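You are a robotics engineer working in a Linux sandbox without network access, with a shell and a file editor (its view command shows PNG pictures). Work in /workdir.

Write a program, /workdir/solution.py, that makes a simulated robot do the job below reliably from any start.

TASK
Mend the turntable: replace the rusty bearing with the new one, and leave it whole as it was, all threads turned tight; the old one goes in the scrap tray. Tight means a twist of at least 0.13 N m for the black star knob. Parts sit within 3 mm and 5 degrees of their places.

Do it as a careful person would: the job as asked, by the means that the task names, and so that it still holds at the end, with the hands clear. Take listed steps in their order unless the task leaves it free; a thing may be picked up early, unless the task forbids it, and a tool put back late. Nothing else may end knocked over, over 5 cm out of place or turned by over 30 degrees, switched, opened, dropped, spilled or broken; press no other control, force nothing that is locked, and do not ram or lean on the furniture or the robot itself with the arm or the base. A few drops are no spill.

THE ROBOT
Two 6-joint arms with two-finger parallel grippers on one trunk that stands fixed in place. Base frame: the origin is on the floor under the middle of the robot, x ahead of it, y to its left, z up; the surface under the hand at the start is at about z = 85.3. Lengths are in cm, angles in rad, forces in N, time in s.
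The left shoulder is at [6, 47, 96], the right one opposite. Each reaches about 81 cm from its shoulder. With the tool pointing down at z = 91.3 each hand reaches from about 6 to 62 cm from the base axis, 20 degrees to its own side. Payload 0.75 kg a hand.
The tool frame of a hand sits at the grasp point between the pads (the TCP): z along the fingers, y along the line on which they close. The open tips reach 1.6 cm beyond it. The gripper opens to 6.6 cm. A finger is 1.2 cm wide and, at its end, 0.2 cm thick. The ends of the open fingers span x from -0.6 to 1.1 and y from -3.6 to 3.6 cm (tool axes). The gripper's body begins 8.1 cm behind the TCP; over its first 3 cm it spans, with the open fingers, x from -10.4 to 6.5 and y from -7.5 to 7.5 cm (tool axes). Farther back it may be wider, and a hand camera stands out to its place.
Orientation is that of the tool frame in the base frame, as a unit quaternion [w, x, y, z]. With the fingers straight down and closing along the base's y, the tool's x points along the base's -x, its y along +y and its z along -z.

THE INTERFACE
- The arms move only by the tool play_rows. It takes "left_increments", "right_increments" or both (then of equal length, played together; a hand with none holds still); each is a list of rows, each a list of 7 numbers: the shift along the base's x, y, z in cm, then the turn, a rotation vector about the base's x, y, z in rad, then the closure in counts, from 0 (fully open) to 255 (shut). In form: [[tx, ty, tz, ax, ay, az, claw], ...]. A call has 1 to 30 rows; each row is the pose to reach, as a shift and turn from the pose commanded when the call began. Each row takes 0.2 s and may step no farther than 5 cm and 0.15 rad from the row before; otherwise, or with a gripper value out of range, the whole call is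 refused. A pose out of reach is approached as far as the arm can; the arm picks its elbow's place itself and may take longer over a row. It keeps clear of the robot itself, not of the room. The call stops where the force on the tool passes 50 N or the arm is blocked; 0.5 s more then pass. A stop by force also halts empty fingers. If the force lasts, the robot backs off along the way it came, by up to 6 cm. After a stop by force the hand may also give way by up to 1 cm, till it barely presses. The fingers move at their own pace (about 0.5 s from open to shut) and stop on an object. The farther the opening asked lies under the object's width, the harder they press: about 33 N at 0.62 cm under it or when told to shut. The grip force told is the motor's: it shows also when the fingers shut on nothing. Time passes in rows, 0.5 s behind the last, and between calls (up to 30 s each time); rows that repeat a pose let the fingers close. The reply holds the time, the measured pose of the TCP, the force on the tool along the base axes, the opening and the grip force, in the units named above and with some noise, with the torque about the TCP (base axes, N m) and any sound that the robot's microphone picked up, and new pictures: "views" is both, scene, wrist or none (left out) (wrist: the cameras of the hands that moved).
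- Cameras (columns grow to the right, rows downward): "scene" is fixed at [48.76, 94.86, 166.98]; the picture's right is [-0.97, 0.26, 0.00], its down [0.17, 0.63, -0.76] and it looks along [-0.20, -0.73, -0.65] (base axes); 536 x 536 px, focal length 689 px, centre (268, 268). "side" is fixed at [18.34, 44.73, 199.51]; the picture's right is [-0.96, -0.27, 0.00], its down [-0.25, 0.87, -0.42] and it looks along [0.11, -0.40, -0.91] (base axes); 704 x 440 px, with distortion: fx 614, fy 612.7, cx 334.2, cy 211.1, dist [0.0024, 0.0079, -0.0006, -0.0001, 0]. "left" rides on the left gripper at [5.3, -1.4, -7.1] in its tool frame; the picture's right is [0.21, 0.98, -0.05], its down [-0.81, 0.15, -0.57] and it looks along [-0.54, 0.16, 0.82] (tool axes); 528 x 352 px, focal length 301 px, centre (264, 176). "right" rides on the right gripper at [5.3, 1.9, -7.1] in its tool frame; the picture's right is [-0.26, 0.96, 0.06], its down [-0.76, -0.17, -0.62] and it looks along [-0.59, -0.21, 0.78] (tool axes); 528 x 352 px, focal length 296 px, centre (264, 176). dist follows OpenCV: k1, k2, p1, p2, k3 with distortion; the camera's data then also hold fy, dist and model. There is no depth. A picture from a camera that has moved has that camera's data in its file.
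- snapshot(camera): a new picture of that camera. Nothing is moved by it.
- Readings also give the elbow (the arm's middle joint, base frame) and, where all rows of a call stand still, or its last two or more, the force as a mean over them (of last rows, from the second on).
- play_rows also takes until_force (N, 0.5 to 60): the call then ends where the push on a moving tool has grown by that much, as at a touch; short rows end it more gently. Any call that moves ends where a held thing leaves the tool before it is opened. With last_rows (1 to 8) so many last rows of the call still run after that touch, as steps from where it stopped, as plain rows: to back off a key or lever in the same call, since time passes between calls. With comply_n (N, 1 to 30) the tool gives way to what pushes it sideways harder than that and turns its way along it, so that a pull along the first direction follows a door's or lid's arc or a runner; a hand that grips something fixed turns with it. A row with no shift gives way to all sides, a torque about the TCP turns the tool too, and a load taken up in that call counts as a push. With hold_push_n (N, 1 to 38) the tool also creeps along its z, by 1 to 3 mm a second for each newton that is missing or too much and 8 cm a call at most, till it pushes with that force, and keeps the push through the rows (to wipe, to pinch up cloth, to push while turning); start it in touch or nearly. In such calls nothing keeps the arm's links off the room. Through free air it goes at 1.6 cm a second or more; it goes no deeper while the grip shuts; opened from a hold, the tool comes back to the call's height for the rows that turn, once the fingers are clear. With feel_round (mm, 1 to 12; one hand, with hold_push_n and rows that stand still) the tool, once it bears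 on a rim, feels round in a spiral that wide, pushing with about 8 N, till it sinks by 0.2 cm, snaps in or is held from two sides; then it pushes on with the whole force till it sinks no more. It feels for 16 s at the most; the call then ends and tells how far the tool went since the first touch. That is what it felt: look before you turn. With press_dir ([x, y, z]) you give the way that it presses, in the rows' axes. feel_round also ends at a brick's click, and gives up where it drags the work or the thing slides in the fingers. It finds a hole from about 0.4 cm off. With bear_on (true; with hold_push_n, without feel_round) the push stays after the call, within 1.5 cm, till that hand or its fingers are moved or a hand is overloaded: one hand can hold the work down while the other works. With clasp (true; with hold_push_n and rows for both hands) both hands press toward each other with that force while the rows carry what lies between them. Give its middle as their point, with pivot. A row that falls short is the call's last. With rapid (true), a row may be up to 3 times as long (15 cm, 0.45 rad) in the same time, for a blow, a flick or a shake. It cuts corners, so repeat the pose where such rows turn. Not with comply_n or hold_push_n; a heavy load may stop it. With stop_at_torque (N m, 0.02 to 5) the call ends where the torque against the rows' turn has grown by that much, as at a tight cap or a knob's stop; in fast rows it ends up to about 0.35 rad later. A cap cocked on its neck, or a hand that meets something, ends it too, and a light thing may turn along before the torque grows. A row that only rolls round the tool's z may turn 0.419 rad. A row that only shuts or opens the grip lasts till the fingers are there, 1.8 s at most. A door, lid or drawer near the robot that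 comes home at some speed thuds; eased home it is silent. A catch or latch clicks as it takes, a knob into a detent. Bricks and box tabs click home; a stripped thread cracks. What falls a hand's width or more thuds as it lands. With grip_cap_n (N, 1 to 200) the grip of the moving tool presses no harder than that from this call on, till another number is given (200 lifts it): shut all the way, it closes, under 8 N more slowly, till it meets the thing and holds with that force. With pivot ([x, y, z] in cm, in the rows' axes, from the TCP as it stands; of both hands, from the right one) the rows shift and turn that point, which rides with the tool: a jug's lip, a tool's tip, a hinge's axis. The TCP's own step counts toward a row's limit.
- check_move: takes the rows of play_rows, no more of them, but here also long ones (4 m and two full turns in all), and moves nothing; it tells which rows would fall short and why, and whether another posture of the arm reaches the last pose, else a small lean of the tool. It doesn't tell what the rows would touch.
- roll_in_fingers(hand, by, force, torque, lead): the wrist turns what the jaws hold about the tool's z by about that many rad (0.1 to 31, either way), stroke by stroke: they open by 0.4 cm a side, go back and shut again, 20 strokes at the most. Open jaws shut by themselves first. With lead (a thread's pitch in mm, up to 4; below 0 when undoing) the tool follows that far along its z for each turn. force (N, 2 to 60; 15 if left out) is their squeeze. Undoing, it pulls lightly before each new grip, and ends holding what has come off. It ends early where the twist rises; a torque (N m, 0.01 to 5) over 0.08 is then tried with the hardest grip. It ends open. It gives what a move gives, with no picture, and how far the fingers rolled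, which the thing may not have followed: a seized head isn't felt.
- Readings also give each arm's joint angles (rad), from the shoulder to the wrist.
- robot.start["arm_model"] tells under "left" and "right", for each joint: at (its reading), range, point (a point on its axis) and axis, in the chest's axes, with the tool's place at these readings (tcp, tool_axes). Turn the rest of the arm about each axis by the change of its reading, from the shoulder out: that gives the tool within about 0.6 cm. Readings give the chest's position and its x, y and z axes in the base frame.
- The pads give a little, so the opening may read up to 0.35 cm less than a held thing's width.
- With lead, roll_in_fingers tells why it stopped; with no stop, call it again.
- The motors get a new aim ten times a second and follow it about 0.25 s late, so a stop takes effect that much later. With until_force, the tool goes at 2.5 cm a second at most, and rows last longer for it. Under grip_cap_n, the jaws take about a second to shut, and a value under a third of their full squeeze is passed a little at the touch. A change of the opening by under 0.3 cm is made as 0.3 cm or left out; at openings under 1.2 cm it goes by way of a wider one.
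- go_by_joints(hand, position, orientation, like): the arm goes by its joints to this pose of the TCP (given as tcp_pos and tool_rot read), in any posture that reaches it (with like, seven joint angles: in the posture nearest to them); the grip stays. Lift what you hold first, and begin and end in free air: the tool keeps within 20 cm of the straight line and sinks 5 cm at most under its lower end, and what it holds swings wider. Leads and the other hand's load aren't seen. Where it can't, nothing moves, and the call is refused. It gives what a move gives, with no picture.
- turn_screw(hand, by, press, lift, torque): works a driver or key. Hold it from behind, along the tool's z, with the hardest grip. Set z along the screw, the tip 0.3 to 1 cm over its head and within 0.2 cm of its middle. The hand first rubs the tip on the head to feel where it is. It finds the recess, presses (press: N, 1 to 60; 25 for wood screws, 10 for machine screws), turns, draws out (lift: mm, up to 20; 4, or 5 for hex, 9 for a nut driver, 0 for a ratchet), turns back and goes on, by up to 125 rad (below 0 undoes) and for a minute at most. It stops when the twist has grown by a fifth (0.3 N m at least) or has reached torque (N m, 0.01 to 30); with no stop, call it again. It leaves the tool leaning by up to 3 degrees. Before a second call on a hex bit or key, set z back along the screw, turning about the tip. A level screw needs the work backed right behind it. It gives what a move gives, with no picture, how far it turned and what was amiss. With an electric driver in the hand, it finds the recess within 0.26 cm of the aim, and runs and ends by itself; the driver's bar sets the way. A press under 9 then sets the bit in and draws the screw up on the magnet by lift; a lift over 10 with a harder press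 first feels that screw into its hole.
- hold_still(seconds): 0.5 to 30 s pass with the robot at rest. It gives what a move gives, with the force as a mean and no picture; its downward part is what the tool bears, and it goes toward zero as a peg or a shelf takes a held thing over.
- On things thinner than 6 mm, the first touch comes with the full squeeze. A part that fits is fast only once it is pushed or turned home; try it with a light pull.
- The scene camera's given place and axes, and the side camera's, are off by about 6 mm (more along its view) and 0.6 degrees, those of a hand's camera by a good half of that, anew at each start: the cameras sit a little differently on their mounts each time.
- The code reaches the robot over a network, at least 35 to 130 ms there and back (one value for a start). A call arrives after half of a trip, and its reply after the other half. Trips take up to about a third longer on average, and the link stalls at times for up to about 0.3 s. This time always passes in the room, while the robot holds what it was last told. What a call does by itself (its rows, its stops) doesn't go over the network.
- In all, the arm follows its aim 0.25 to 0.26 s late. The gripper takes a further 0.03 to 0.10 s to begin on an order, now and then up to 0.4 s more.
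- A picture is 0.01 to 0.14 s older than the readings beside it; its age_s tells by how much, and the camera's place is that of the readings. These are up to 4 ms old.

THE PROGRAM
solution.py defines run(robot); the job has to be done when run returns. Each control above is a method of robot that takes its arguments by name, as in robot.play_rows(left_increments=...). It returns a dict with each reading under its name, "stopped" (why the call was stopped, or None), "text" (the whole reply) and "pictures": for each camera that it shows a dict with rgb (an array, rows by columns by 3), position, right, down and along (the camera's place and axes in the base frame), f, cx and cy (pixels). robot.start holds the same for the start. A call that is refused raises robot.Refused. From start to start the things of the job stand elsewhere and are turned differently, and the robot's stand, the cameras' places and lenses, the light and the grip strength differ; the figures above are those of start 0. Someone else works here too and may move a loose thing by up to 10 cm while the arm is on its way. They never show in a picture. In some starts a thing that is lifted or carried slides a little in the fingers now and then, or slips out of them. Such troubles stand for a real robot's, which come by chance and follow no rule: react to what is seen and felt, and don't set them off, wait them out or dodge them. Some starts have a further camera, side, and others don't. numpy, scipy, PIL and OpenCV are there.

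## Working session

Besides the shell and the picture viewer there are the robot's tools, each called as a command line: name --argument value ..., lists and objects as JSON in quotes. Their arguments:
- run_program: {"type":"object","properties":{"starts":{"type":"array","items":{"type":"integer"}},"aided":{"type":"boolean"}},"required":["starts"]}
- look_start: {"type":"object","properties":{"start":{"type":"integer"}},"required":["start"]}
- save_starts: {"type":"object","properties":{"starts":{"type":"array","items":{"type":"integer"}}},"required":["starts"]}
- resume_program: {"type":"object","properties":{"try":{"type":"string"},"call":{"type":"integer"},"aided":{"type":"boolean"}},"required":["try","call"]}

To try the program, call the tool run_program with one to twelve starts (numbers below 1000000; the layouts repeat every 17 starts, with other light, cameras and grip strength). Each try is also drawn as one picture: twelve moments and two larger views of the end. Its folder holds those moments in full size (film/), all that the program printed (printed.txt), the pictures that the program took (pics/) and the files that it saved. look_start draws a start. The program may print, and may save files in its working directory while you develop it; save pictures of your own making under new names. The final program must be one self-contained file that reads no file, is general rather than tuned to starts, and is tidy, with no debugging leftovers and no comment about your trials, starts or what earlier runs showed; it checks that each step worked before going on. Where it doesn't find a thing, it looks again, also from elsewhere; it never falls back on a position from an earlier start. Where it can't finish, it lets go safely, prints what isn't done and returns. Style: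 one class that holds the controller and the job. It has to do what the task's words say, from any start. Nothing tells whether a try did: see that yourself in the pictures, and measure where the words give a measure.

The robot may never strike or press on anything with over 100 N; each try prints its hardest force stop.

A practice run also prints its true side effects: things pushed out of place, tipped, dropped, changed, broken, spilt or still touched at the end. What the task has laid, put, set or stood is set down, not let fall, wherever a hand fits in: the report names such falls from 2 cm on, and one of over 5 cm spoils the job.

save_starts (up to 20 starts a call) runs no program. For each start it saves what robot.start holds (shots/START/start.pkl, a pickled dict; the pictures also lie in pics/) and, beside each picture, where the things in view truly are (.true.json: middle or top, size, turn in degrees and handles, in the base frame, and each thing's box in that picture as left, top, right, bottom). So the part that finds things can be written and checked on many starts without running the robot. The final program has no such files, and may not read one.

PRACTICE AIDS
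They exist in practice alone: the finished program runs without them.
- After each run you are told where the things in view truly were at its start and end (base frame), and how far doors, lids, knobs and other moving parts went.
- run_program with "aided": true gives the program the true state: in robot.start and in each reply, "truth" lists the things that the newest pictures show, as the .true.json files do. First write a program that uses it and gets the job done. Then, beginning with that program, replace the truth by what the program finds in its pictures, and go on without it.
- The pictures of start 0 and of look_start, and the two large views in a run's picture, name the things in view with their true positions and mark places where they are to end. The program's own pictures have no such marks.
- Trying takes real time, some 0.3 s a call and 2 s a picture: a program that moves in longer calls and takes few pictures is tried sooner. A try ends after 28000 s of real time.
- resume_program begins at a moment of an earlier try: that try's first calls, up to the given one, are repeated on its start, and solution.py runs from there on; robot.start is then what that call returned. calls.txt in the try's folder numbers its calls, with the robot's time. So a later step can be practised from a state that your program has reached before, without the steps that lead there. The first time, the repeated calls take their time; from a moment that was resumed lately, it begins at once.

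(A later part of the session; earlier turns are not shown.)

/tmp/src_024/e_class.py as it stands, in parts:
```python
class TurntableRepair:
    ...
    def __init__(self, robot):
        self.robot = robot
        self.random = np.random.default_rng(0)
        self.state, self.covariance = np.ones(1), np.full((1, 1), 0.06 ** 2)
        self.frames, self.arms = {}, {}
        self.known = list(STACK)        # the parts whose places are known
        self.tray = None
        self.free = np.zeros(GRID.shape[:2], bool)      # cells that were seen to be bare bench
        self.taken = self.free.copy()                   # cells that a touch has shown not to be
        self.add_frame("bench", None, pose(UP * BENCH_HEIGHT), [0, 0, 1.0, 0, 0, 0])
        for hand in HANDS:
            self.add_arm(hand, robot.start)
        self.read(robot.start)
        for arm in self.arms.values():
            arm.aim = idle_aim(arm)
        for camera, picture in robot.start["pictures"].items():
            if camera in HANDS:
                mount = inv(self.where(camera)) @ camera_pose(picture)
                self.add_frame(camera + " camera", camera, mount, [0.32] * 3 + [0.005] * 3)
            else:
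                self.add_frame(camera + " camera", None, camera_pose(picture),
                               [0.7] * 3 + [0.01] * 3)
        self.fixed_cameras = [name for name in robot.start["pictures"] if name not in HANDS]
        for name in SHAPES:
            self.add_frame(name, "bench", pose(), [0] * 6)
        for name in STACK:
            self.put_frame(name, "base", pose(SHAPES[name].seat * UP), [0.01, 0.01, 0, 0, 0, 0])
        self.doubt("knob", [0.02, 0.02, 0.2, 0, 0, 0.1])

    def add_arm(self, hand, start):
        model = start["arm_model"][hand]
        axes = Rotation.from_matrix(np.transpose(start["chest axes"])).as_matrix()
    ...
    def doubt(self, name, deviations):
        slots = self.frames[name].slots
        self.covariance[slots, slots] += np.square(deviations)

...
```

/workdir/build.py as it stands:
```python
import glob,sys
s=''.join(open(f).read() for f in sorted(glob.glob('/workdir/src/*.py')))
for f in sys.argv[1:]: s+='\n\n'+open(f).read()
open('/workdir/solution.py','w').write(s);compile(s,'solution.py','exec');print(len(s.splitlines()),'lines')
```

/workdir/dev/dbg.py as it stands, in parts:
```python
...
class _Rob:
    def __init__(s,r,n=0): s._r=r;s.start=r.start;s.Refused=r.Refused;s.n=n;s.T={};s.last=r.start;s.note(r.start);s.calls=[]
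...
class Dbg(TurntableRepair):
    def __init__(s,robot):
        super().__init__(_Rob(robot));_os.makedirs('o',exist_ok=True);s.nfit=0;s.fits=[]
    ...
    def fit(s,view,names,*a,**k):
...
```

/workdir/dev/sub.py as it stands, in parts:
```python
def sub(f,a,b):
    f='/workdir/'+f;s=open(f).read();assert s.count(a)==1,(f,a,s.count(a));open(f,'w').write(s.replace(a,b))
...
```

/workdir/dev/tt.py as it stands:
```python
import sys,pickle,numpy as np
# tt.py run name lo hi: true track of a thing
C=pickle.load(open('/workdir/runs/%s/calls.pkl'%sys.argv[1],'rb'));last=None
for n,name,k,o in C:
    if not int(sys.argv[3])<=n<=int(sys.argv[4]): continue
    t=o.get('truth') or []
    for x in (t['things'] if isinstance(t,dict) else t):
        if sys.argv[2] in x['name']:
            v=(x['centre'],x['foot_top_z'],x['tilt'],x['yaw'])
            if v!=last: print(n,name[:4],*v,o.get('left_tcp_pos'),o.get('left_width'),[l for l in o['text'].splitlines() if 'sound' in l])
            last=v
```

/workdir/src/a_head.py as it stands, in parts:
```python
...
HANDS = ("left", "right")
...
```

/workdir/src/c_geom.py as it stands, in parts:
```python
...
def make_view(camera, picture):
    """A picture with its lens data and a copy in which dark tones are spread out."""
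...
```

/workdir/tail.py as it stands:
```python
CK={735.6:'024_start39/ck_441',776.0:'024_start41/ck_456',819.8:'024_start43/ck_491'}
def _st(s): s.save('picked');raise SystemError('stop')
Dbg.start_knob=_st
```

```bash
cd /workdir && cat src/p_job* src/z_run* dev/dbg.py dev/mvlog.py; sed -n 205,335p src/c_geom.py
```

```text
    # ------------------------------------------------------------ the job

    def watch_spindle(self):
        """Have the right hand's camera look at the spindle from the side."""
        self.hover("right", self.place("base"), 18, 13, 0.7)

    def calibrate(self, name):
        """Look at the turntable from several sides, which also measures the arms' errors."""
        for hand, *station in [("right", 22, 20, 0.3), ("right", 18, 13, 0.7),
                               ("left", 11, 19, 0, -0.7), ("left", 12, 12, 0.5), ("left", 7, 20, 0.1)]:
            self.hover(hand, self.place(name), *station)
            view = self.look(hand)
            self.fit(view, [hand])
            self.see_turntable([view])
            self.map_bare_bench(view)
        self.find_knob_spin(view)
        self.fit(view, ["knob"])

    def survey(self, name):
        """Find the tray and the bare stretches of the bench."""
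        self.find_tray()
        for point in self.lookouts("left", self.place(name))[:2]:
            self.hover("left", point, 14, 24, 0)
            self.map_bare_bench(self.look("left"))
        for camera in self.fixed_cameras:
            self.map_bare_bench(self.look(camera))

    def take_off(self, name, takers=("left",)):
        """Take a part off the spindle and set it on the bench."""
        if self.bearer(name) == "base":
            if name == "knob":
                self.unscrew_knob()
            else:
                self.grasp_on_spindle(name)
        if self.bearer(name) == "left":
            if self.on_spindle(name):
                with self.base_held() if "bearing" in name else nullcontext():
                    self.slide(name, SPINDLE_END + 0.3)
            self.park("left", name, takers)

    def tray_spot(self):
        """The middle of the tray's floor, and the bearing at which the fingers have most room."""
        spot = self.tray[:3, 3] + self.place("bench") + TRAY.floor * UP
        radial = self.bearing_from("right", spot)
        return spot, radial + wrapped(heading(self.tray[:3, 1]) - radial, np.pi)

    def scrap(self, name):
        """Pass a part to the right hand by way of the bench, and set it into the tray."""
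        if self.bearer(name) == "right":
            self.park("right", name, ["right"])
        self.take_off(name, HANDS)
        self.rest("left")
        self.find_tray()
        spot, bearing = self.tray_spot()
        self.pick_up("right", name, 0.2)
        self.travel("right", self.laying_pose("right", name, spot + 7 * UP, bearing))
        if not self.tray_is_there():
            raise Trouble("the scrap tray is not where it was")
        self.set_down("right", name, spot, bearing, self.arms["right"].width + 1.0)
        self.find_tray()
        self.see(name, ["right"])
        if outside_tray(self.tray, self.place(name)) > -2:
            raise Trouble("the %s is not in the tray" % name)

    def put_on(self, name):
        """Put a part on the spindle and bring it down to its seat."""
        shape, again = SHAPES[name], self.bearer(name) == "base"
        if again:
            self.grasp_on_spindle(name)
        elif self.bearer(name) == "bench":
            bearing = self.bearing_from("left", self.place("base"))
            self.pick_up("left", name, self.lean_for("left", self.on_axis(HIGH_WAY), bearing, shape.lean))
        if not self.on_spindle(name):
            self.put_on_spindle(name)
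        self.slide(name, shape.seat, firmness=12.0 * again)
        self.move("left", self.where("left"), touching=True)
        self.release("left", name, "base", (shape.seat + 0.05) * UP)
        self.rise("left", 3.0)
        self.check_seat(name)

    def screw_on(self, name):
        _, first, lean = self.stroke_ends()
        if self.bearer(name) == "base":
            self.go_to_knob(first - 0.3, lean)
        else:
            if self.bearer(name) == "bench":
                self.pick_up("left", name, lean)
            self.start_knob()
        self.tighten_knob()
        self.check_seat(name)

    def check_seat(self, name):
        self.see(name, HANDS)
        if self.height_of(name) > SHAPES[name].seat + 0.13:
            raise Trouble("the %s is not down on its seat" % name)

    def attempt(self, step, name):
        """Do a step; after a trouble, take it up again from how things then are."""
        for failures in range(MOST_TRIES):
            try:
                for hand, arm in self.arms.items():
                    if arm.claw and not self.riding_on(hand):
                        arm.load = 0.0
                        self.set_fingers(hand, OPEN_WIDTH)
                for part in ("base", name):
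                    if part not in self.known:
                        self.find(part)
                if failures % 2 == 0 and self.bearer(name) == "left" and not self.on_spindle(name):
                    self.park("left", name, ["left"])
                return step(name)
            except Trouble as trouble:
                if failures == MOST_TRIES - 1:
                    raise
                print("Trying again, as %s." % trouble)

    def clear_hands(self):
        """Set down whatever is still held and take both hands away."""
        for hand in HANDS:
            try:
                for name in self.riding_on(hand):
                    if not self.on_spindle(name):
                        self.park(hand, name, [hand])
                        continue
                    if name != "knob":
                        self.slide(name, SHAPES[name].seat)
                    self.release(hand, name, "base", self.height_of(name) * UP)
                self.rest(hand)
            except Trouble as trouble:
                print("The %s hand could not be taken clear, as %s." % (hand, trouble))

    def run(self):
        for hand in HANDS:
            self.fit(make_view(hand, self.robot.start["pictures"][hand]), [hand])
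        steps = ([(self.calibrate, "base", "measure the turntable's %s"),
                  (self.survey, "new bearing", "find the tray and the %s")]
                 + [(self.take_off, name, "take off the %s") for name in STACK[:0:-1]]
                 + [(self.scrap, STACK[0], "put the %s in the scrap tray")]
                 + [(self.put_on, name, "put on the %s") for name in ["new bearing"] + STACK[1:-1]]
                 + [(self.screw_on, "knob", "screw the %s tight")])
        try:
            while steps:
                self.attempt(*steps[0][:2])
                steps.pop(0)
            print("The turntable is mended and the rusty bearing is in the scrap tray.")
        except Trouble as trouble:
            print("Stopped, as %s. Not done: %s."
                  % (trouble, "; ".join(words % name for _, name, words in steps)))
        self.clear_hands()


def run(robot):
    TurntableRepair(robot).run()
import pickle as _pk, os as _os, traceback as _tb
np.set_printoptions(precision=2,suppress=True,linewidth=200)
_TN={'base':'turntable base','rusty bearing':'rusty bearing','new bearing':'new bearing','copper ring':'copper earth ring','disc':'aluminium turntable disc','cone':'centring cone','collar':'brass collar','knob':'black star knob','tray':'scrap tray'}
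_LOGF=open('dbg.txt','w')
def log(*a): print(*[round(float(x),3) if isinstance(x,(float,np.floating)) else x for x in a],file=_LOGF,flush=True)
class _Rob:
    def __init__(s,r,n=0): s._r=r;s.start=r.start;s.Refused=r.Refused;s.n=n;s.T={};s.last=r.start;s.note(r.start);s.calls=[]
    def note(s,o):
        t=o.get('truth')
        if t:
            for x in (t['things'] if isinstance(t,dict) else t): s.T[x['name']]=dict(x,n=s.n)
    def __getattr__(s,name):
        def f(**k):
            o=getattr(s._r,name)(**k);s.n+=1;s.note(o)
            if 'clock' in o: s.last=o
            s.calls.append((s.n,name,k,{a:b for a,b in o.items() if a!='pictures'}))
            ex=[l for l in o['text'].splitlines() if not l.startswith(('left_','right_','chest','clock','taken','stops so','left joints','right joints'))]
            if o.get('stopped') or ex: log('  !!',s.n,name,o.get('stopped'),ex)
            return o
        return f
class Dbg(TurntableRepair):
    def __init__(s,robot):
        super().__init__(_Rob(robot));_os.makedirs('o',exist_ok=True);s.nfit=0;s.fits=[]
    def tr(s,name):
        t=s.robot.T.get(_TN[name])
        return t and Record(p=np.r_[t['centre'][:2],t['foot_top_z'][0]],c=np.array(t['centre']),yaw=t['yaw'],tilt=t['tilt'],age=s.robot.n-t['n'])
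    def save(s,tag):
        _pk.dump((s.robot.n,{k:v for k,v in s.__dict__.items() if k not in('robot','fits')}),open('ck_%d.pkl'%s.robot.n,'wb'));log('== CK',s.robot.n,tag,'t',s.robot.last['clock'])
    @classmethod
    def load(c,robot,f):
        s=c.__new__(c);n,d=_pk.load(open(f,'rb'));s.__dict__.update(d);s.robot=_Rob(robot,n);_os.makedirs('o',exist_ok=True);s.fits=[];return s
    quiet=False
    def fit_at(s,names,p,V):
        s.quiet=True;r=super().fit_at(names,p,V);s.quiet=False
        if r.score>.2 or V[0].camera in HANDS: log(' at @%d'%s.robot.n,V[0].camera,names[0],r.score,r.first,r.place,'tilt %.0f'%np.degrees(tilt(r.local)),(t:=s.tr(names[0])) and (t.c,t.tilt))
        return r
    def fit(s,view,names,*a,**k):
        if s.quiet: return super().fit(view,names,*a,**k)
        b=s.place(names[-1]).copy();pre=_pk.dumps({k:v for k,v in s.__dict__.items() if k in('state','covariance','frames','arms','known')})
        r=super().fit(view,names,*a,**k);s.nfit+=1;n=names[-1];t=n in _TN and s.tr(n)
        log(' fit',s.nfit,'@%d'%s.robot.n,view.camera,'+'.join(x[:6] for x in names) if len(names)<3 else 'stack',r,s.place(n),'d',s.place(n)-b,'tilt %.1f'%np.degrees(tilt(s.where(n))),*(['T',t.p,t.tilt,'age %d'%t.age] if t else []))
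        im=cv2.resize(view.rgb[...,::-1],None,fx=2,fy=2,interpolation=cv2.INTER_CUBIC)
        for u in s.outline(view,names).pixels: cv2.circle(im,tuple(np.round((u*2+.5)*8).astype(int).tolist()),9,(0,255,0) if r else (0,0,255),-1,cv2.LINE_AA,3)
        cv2.imwrite('o/%03d.jpg'%s.nfit,im)
        post=_pk.dumps({k:v for k,v in s.__dict__.items() if k in('state','frames','arms','known')})
        s.fits.append((s.nfit,names,r,pre,post,{k:v for k,v in view.__dict__.items() if k in('camera','rgb','pose','focal','centre','distortion')}))
        return r
    def attempt(s,step,name):
        key=step.__name__+' '+name;s.done=getattr(s,'done',[])
        if key in s.done: return
        s.save(key)
        if STOP and key==STOP: raise SystemError('stop')
        super().attempt(step,name);s.done.append(key)
    def map_bare_bench(s,v):
        super().map_bare_bench(v);s.nfit+=1
        s.fits.append((s.nfit,['map'],0,*[_pk.dumps({k:x for k,x in s.__dict__.items() if k in('state','frames','arms','known','tray')})]*2,{k:x for k,x in v.__dict__.items() if k in('camera','rgb','pose','focal','centre','distortion')}))
    def spot_tray(s,V):
        r=super().spot_tray(V);t=s.tr('tray');log(' tray',r,s.tray is not None and (s.tray[:2,3],round(np.degrees(heading(s.tray[:3,0])))),t and (t.p,t.yaw));return r
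    def tray_is_there(s):
        r=super().tray_is_there();log(' there',r,s.ev[outside_tray(s.tray,GRID)<-1].clip(max=0).mean(),s.ev[outside_tray(s.tray,GRID)<-1].clip(min=0).mean());return r
    def red_map(s,V):
        s.ev=super().red_map(V);return s.ev
    def free_spot(s,n,*h):
        p=super().free_spot(n,*h);log(' spot',n,p);return p
    def finish(s):
        _pk.dump(s.robot.calls,open('calls.pkl','wb'));_pk.dump(s.fits,open('fits.pkl','wb'))
CK=None;STOP=None
_print=print
def print(*a,**k):
    _print(*a,**k)
    if 'file' not in k: _print('PRINT',*a,file=_LOGF,flush=True)
def job(s): s.run()
def run(robot):
    ck=CK[min(CK,key=lambda t:abs(t-robot.start['clock']))] if isinstance(CK,dict) else CK
    s=Dbg.load(robot,'/workdir/runs/'+ck+'.pkl') if ck else Dbg(robot)
    try: job(s)
    except SystemError: pass
    except Exception: print(_tb.format_exc()[-700:])
    s.finish()
_mv=Dbg.move
def mv(s,hand,*t,**k):
    r=_mv(s,hand,*t,**k);H=s.riding_on(hand);az=s.bearing_from(hand,s.tip(hand));B=np.array([level(az),level(az+np.pi/2),UP]);e=B@(s.tip(hand)-carry(t[-1],TIP))
    if k.get('touching') and H:
        n=H[0];a,b=s.tr(n),s.tr('base')
        log('T%d'%s.robot.n,n[:6],'z %.2f'%s.height_of(n),'L %.1f'%s.arms[hand].load,len(t),e,np.round(B[:2]@s.where(n)[:3,2]*1e3),*([a.p[2],a.tilt,b.p,b.yaw] if a and b else []),*(['tw %.2f lag %.3f w %.2f'%(s.arms[hand].twist,difference(t[-1],s.where(hand))[5],s.arms[hand].width),a and a.yaw] if n=='knob' else []))
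    elif norm(e)>.7: log('OFF%d'%s.robot.n,hand,e,s.arms[hand].angles)
    return r
Dbg.move=mv
        c = (flat_point ** 2).sum(1) - radius ** 2
        middle = np.clip(-b / np.where(np.abs(a) < 1e-9, 1e-9, a), near, far)
        least = np.min([(a * t + 2 * b) * t + c for t in (near, middle, far)], 0)
        hidden |= (far > near) & (least < 0)
    if name == "knob":
        near, far = stretch(*STAR.z)
        length = norm(flat_ray, axis=1) + 1e-9
        middle = -(flat_ray * flat_point).sum(1) / length ** 2
        near, far = np.maximum(near, middle - 2 / length), np.minimum(far, middle + 2 / length)
        for share in np.linspace(0, 1, 12):
            spot = flat_point + (near + share * (far - near))[:, None] * flat_ray
            hidden |= (far > near) & (norm(spot, axis=1) < star_radius(heading(spot.T)) - skin)
    return hidden


def outside_hull(corners, points):
    """About how far points lie outside the convex hull of the corners."""
    planes = ConvexHull(corners).equations
    return (points @ planes[:, :3].T + planes[:, 3]).max(1)


def behind_hull(corners, points, eye, margin):
    """Which points the convex hull of the corners, grown by a margin, hides from eye."""
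    planes = ConvexHull(corners).equations
    height = points @ planes[:, :3].T + planes[:, 3] - margin
    climb = (eye - points) @ planes[:, :3].T + 1e-12
    crossing = -height / climb
    enters = np.where(climb < 0, crossing, 0).max(1)
    leaves = np.where(climb > 0, crossing, 1).min(1)
    return np.maximum(enters, 0) < np.minimum(leaves, 1)


# ---------------------------------------------------------------- pictures

def camera_pose(picture):
    axes = np.array([picture["right"], picture["down"], picture["along"]], float).T
    return pose(picture["position"], Rotation.from_matrix(axes).as_matrix())


def make_view(camera, picture):
    """A picture with its lens data and a copy in which dark tones are spread out."""
    rgb = np.asarray(picture["rgb"], np.uint8)
    tones = cv2.GaussianBlur(16 * np.sqrt(rgb.astype(np.float32) + 8), (0, 0), 0.7)
    return Record(camera=camera, rgb=rgb, tones=tones, pose=camera_pose(picture),
                  grain={}, colours={}, clear=None,
                  focal=np.array([picture["f"], picture.get("fy", picture["f"])]),
                  centre=np.array([picture["cx"], picture["cy"]]) - 0.5,
                  distortion=picture.get("dist"))


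def project(view, points):
    local = (points - view.pose[:3, 3]) @ view.pose[:3, :3]
    flat = local[..., :2] / np.maximum(local[..., 2:], 0.01)
    if view.distortion is not None:
        k1, k2, p1, p2, k3 = view.distortion
        x, y = np.moveaxis(np.clip(flat, -1, 1), -1, 0)
        square = x * x + y * y
        radial = square * (k1 + square * (k2 + square * k3))
        flat = flat + np.stack([x * radial + 2 * p1 * x * y + p2 * (square + 2 * x * x),
                                y * radial + 2 * p2 * x * y + p1 * (square + 2 * y * y)], -1)
    return flat * view.focal + view.centre


def in_picture(view, pixels, border=4):
    rows, columns = view.rgb.shape[:2]
    return ((pixels >= border) & (pixels < [columns - border, rows - border])).all(-1)


def sample(image, pixels):
    """The image's values at a 2-D array of pixel positions; zero outside."""
    return cv2.remap(image, np.clip(pixels, -9, 9999).astype(np.float32), None, cv2.INTER_LINEAR)


def colour_mask(view, colour):
    """The pixels of a colour, judged against the picture's own cast."""
    if not view.colours:
        logs = np.log(cv2.GaussianBlur(view.rgb.astype(np.float32) + 8, (0, 0), 1.0))
        tints = logs - logs[..., 1:2]
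        red, _, blue = np.moveaxis(tints - np.clip(np.median(tints, (0, 1)), -0.2, 0.2), -1, 0)
        masks = {"blue": blue - red > 0.4, "warm": red - blue > 0.35, "red": red > 0.27,
                 "grey": np.abs(red - blue) < 0.3,
                 "dark": logs[..., 1] < np.percentile(logs[..., 1], 75) - 0.55}
        view.colours = {name: mask.astype(np.float32) for name, mask in masks.items()}
    return view.colours[colour]


def on_bench(view, image, height):
    """A map of what an image shows at the bench's cells, taken at a height."""
    return sample(image, project(view, GRID + height * UP))


def room_in(mask):
    """Each cell's distance from the nearest cell outside the mask."""
    return cv2.distanceTransform(np.pad(mask, 1).astype(np.uint8), cv2.DIST_L2, 5)[1:-1, 1:-1] * CELL


def outside_tray(tray, points):
    """How far points lie outside the tray's walls, seen from above; below zero inside."""
    return (np.abs(carry(inv(tray), points)[..., :2]) - TRAY.half).max(-1)


def edge_match(view, pixels, normals, blur):
    """How well the picture's edges run like the model's, for rows of trial positions (-1..1)."""
    if blur not in view.grain:
        smooth = cv2.GaussianBlur(view.tones, (0, 0), min(blur, 1.2))
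        dx, dy = cv2.Sobel(smooth, -1, 1, 0) / 8, cv2.Sobel(smooth, -1, 0, 1) / 8
        xx, xy, yy = (dx * dx).sum(2), (dx * dy).sum(2), (dy * dy).sum(2)
        grain = np.dstack([xx - yy, 2 * xy]) / (xx + yy + 25)[..., None]
        view.grain[blur] = cv2.GaussianBlur(grain, (0, 0), blur)
    doubled = np.c_[normals[:, 0] ** 2 - normals[:, 1] ** 2, 2 * normals[:, 0] * normals[:, 1]]
    return np.einsum("tpk,pk->tp", sample(view.grain[blur], pixels), doubled.astype(np.float32))


def find_edges(view, outline, reach):
    """Offsets and strengths of the three best edges along each outline point's normal."""
    steps = np.arange(-reach - 2, reach + 2.01, 0.5)
    rays = outline.pixels[:, None] + steps[:, None] * outline.normals[:, None]
    sideways = (outline.normals[:, ::-1] * [-1, 1])[:, None]
    tones = sum(sample(view.tones, rays + side * sideways) for side in (-1.2, 0, 1.2)) / 3
    change = tones[:, 4:-2] - tones[:, 2:-4]
    shade = change.mean(2)
    strength = np.sqrt(shade ** 2 + 1.5 * ((change - shade[..., None]) ** 2).sum(2))
    light = np.pad(tones.mean(2), ((0, 0), (4, 4)), "edge")
    before, middle = np.maximum(light[:, :-14], light[:, 4:-10]), light[:, 7:-7]
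    after = np.maximum(light[:, 10:-4], light[:, 14:])
    strength = np.where(outline.lines[:, None], (before + after) / 2 - middle, strength)
    valid = (np.minimum(before, after) > middle) | ~outline.lines[:, None]
    valid &= in_picture(view, rays[:, 3:-3])
    low, peak, high = strength[:, :-2], strength[:, 1:-1], strength[:, 2:]
    offsets = steps[4:-4] + 0.25 * (high - low) / np.maximum(2 * peak - low - high, 1e-6)
    peak = peak * ((peak >= low) & (peak > high) & valid[:, 1:-1])
```

```bash
cd /workdir && cat dev/sub.py && python3 - <<'E'
import sys;sys.path.insert(0,'dev')
from sub import *
sub('src/p_job.py','''        for hand in HANDS:
            self.fit(make_view(hand, self.robot.start["pictures"][hand]), [hand])
''','')
sub('src/e_class.py','''        self.doubt("knob", [0.02, 0.02, 0.2, 0, 0, 0.1])
''','''        self.doubt("knob", [0.02, 0.02, 0.2, 0, 0, 0.1])
        for hand in HANDS:
            self.fit(make_view(hand, robot.start["pictures"][hand]), [hand])
''')
E
python3 build.py dev/dbg.py dev/mvlog.py tail.py
```

```text
def sub(f,a,b):
    f='/workdir/'+f;s=open(f).read();assert s.count(a)==1,(f,a,s.count(a));open(f,'w').write(s.replace(a,b))
def redef(f,name,new):
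    import re
    f='/workdir/'+f;s=open(f).read();m=re.search(r'^( *)def %s\(.*?(?=^\1(def |# ----|@|class )|^ {0,3}\S|\Z)'%name,s,re.S|re.M)
    old=m.group(0);tail=old[len(old.rstrip('\n')):]
    open(f,'w').write(s.replace(old,new.strip('\n')+tail if new else ''))
1796 lines
```

```bash
cd /workdir && python3 - <<'E'
import sys;sys.path.insert(0,'dev')
from sub import *
sub('dev/dbg.py',"super().__init__(_Rob(robot));_os.makedirs('o',exist_ok=True);s.nfit=0;s.fits=[]","_os.makedirs('o',exist_ok=True);s.nfit=0;s.fits=[];super().__init__(_Rob(robot))")
E
python3 build.py dev/dbg.py dev/mvlog.py tail.py
```

```text
1796 lines
```

resume_program --try "024_start39" --call 441 --aided true

```text
start 39: the program ran to its end; ended at 799 s after 39 calls; force stops 0; side effects: tt knob is still touched; picture: runs/026_start39/film.png
truly, at the start (base frame, cm): turntable base middle [46.6, 7.1, 90.7], turned -89.0 degrees; new bearing middle [43.2, 22.7, 84.8], turned 153.0 degrees; aluminium turntable disc middle [46.6, 7.1, 91.3], turned -89.0 degrees; centring cone middle [46.6, 7.1, 93.7], turned -89.0 degrees; brass collar middle [46.6, 7.1, 95.5], turned -89.0 degrees; black star knob middle [46.6, 7.1, 97.6], turned -89.0 degrees; scrap top [40.7, -14.2, 84.4], turned -98.0 degrees; scrap tray middle [40.7, -14.2, 85.4], turned -98.0 degrees
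truly, at the end (base frame, cm): turntable base middle [46.7, 7.1, 90.7], turned -104.0 degrees; new bearing middle [46.7, 7.1, 87.8], turned 149.0 degrees; aluminium turntable disc middle [46.7, 7.1, 91.3], turned -87.0 degrees; centring cone middle [46.7, 7.1, 93.7], turned -87.0 degrees; brass collar middle [46.7, 7.1, 95.5], turned -87.0 degrees; black star knob middle [48.4, 28.2, 86.6], turned -95.0 degrees; rusty bearing middle [41.2, -13.9, 85.2], turned -163.0 degrees; scrap top [40.7, -14.2, 84.4], turned -98.0 degrees; scrap tray middle [40.7, -14.2, 85.4], turned -98.0 degrees; first bench drawer middle [46.3, 31.9, 70.1], slid to 0.0 (shut 0.0, open 36.0); pen cap middle [73.2, 17.3, 88.4], turned 89.0 degrees; rusty pry bar middle [73.4, 49.0, 88.5], turned -69.0 degrees; part-used welding rod middle [78.7, 28.3, 84.2], turned -166.0 degrees; loose paper sheet middle [75.4, 41.6, 84.1], its own corners [[61.7, 53.6, 84.1], [68.7, 24.7, 84.1], [89.1, 29.6, 84.1], [82.1, 58.5, 84.1]], 100% lying open; short pencil middle [79.6, 26.8, 84.3], turned -168.0 degrees; second bench drawer middle [47.2, -17.5, 70.1], slid to 0.0 (shut 0.0, open 36.0)
truly, parts that move: second bench drawer slides from 0 (shut) to 360 (open) mm: 0 at the start, 0 to 0 on the way, 0 at the end; first bench drawer slides from 0 (shut) to 360 (open) mm: 0 at the start, 0 to 0 on the way, 0 at the end
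Trying again, as the knob is not where it was.
```

```bash
cd /workdir && cut -c1-200 runs/026_start39/dbg.txt; python3 dev/tt.py 026_start39 'black star knob' 441 480 | cut -c1-150
```

```text
== CK 441 screw_on knob t 735.7
 fit 185 @443 left knob 0.0 [54.43 23.36 84.03] d [0. 0. 0.] tilt 0.0 T [54.9 17.7 83.4] 59 age 0
 fit 186 @443 left knob 0 [54.43 23.36 84.03] d [0. 0. 0.] tilt 0.0 T [54.9 17.7 83.4] 59 age 0
 fit 187 @443 left knob 0 [54.43 23.36 84.03] d [0. 0. 0.] tilt 0.0 T [54.9 17.7 83.4] 59 age 0
PRINT Trying again, as the knob is not where it was.
 at @447 left knob 0.119 0 [56.78 17.14 85.77] tilt 90 (array([54.9, 17.7, 85.5]), 59)
 at @450 scene knob 0.704 0.933 [54.51 16.73 84.85] tilt 59 (array([54.9, 17.7, 85.5]), 59)
 at @450 scene knob 0.3 None [ 67.76 -32.57  85.03] tilt 0 (array([54.9, 17.7, 85.5]), 59)
 at @450 scene knob 0.552 0.828 [58.95 46.16 84.02] tilt 0 (array([54.9, 17.7, 85.5]), 59)
 at @450 scene knob 0.311 None [ 59.2  -41.24  85.15] tilt 0 (array([54.9, 17.7, 85.5]), 59)
 at @450 scene knob 0.533 None [33.35 -5.   85.77] tilt 90 (array([54.9, 17.7, 85.5]), 59)
 at @454 left knob 0.686 0.92 [54.5  16.7  84.85] tilt 59 (array([54.9, 17.7, 85.5]), 59)
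 fit 188 @456 left knob 0.879 [54.49 16.7  84.85] d [-0.02 -0.    0.  ] tilt 59.0 T [54.9 17.7 83.4] 59 age 0
 spot knob [48.75 28.25 84.03]
 fit 189 @459 left knob 0.97 [54.5  16.74 84.85] d [0.01 0.04 0.  ] tilt 59.0 T [54.9 17.7 83.4] 59 age 0
T465 knob z 0.04 L 0.2 1 [ 0.16 -0.1   0.38] [-6.  7.] 84.0 0 [46.7  7.1 84. ] -104.0 tw -0.03 lag 0.004 w 3.59 -95.0
T466 knob z 0.04 L 0.2 1 [-0.02 -0.   -0.  ] [-5.  7.] 84.0 0 [46.7  7.1 84. ] -104.0 tw 0.00 lag 0.000 w 3.58 -95.0
 at @472 left knob 0.763 0.957 [48.66 28.15 84.03] tilt 0 (array([48.5, 28.3, 85.4]), 0)
 fit 190 @474 left knob 0.933 [48.68 28.16 84.03] d [0.02 0.01 0.  ] tilt 0.0 T [48.5 28.3 84. ] 0 age 0
 fit 191 @476 left knob 0.892 [48.66 28.15 84.04] d [-0.02 -0.01  0.  ] tilt 0.0 T [48.5 28.3 84. ] 0 age 0
== CK 480 picked t 799.0
442 play [54.9, 17.7, 85.5] [83.4, 87.7] 59 -34.0 [51.12, 24.53, 93.84] 6.6 []
463 play [54.8, 17.8, 85.6] [83.4, 87.9] 59 -33.0 [55.2, 18.54, 85.77] 3.59 []
464 play [48.5, 28.4, 88.1] [86.7, 89.4] 1 -96.0 [48.43, 27.64, 89.53] 3.59 []
465 play [48.5, 28.3, 85.4] [84.0, 86.7] 0 -95.0 [48.39, 27.53, 86.85] 3.59 []
480 play [48.4, 28.2, 86.6] [85.3, 88.0] 0 -95.0 [47.81, 27.91, 88.18] 3.34 []
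```

View /workdir/runs/026_start39/film.png

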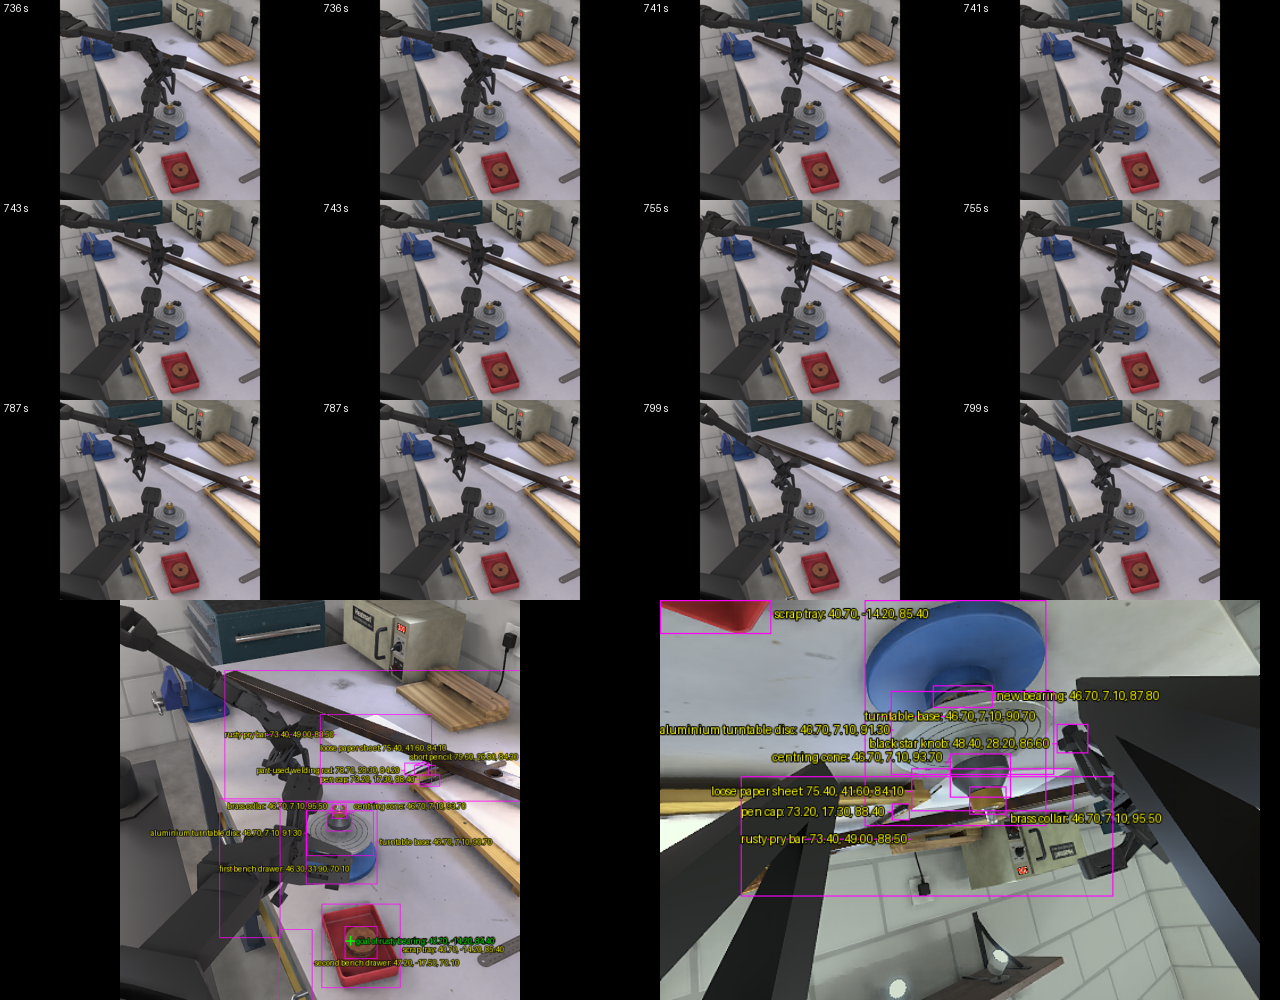

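```bash
cd /workdir && python3 build.py dev/dbg.py dev/mvlog.py && rm -rf /tmp/src_027 && cp -r src /tmp/src_027; df -h /workdir | tail -1; cat sm.py
```

```text
1791 lines
/dev/vda        252G  9.6G   72G  12% /
import sys,glob,re
# short summary of runs: sm.py 017
for d in sorted(glob.glob('/workdir/runs/%s*'%sys.argv[1])):
    try: L=open(d+'/dbg.txt').read().splitlines()
    except Exception: print(d[14:],open(d+'/printed.txt').read()[:600]);continue
    print('##',d[14:],' '.join('%s:%s'%(l.split()[2],l.split()[4][:4]) for l in L if l.startswith('== CK')))
    bad=[l.split()[1]+':'+l.split()[3][0]+':'+l.split()[4] for l in L if re.match(r' fit \d+ @\d+ \w+ [a-z+ ]+ 0 ',l)]
    if bad: print('  failed fits',len(bad),' '.join(bad[:14]))
    for l in [l for l in L if l.startswith(('PRINT','OFF')) or l.startswith('  !!') and 'torque' not in l][:int(sys.argv[2]) if len(sys.argv)>2 else 8]: print('  ',l[:150])
    p=open(d+'/printed.txt').read()
    if 'Traceback' in p and 'SystemError: stop' not in p: print(p[-500:])
```

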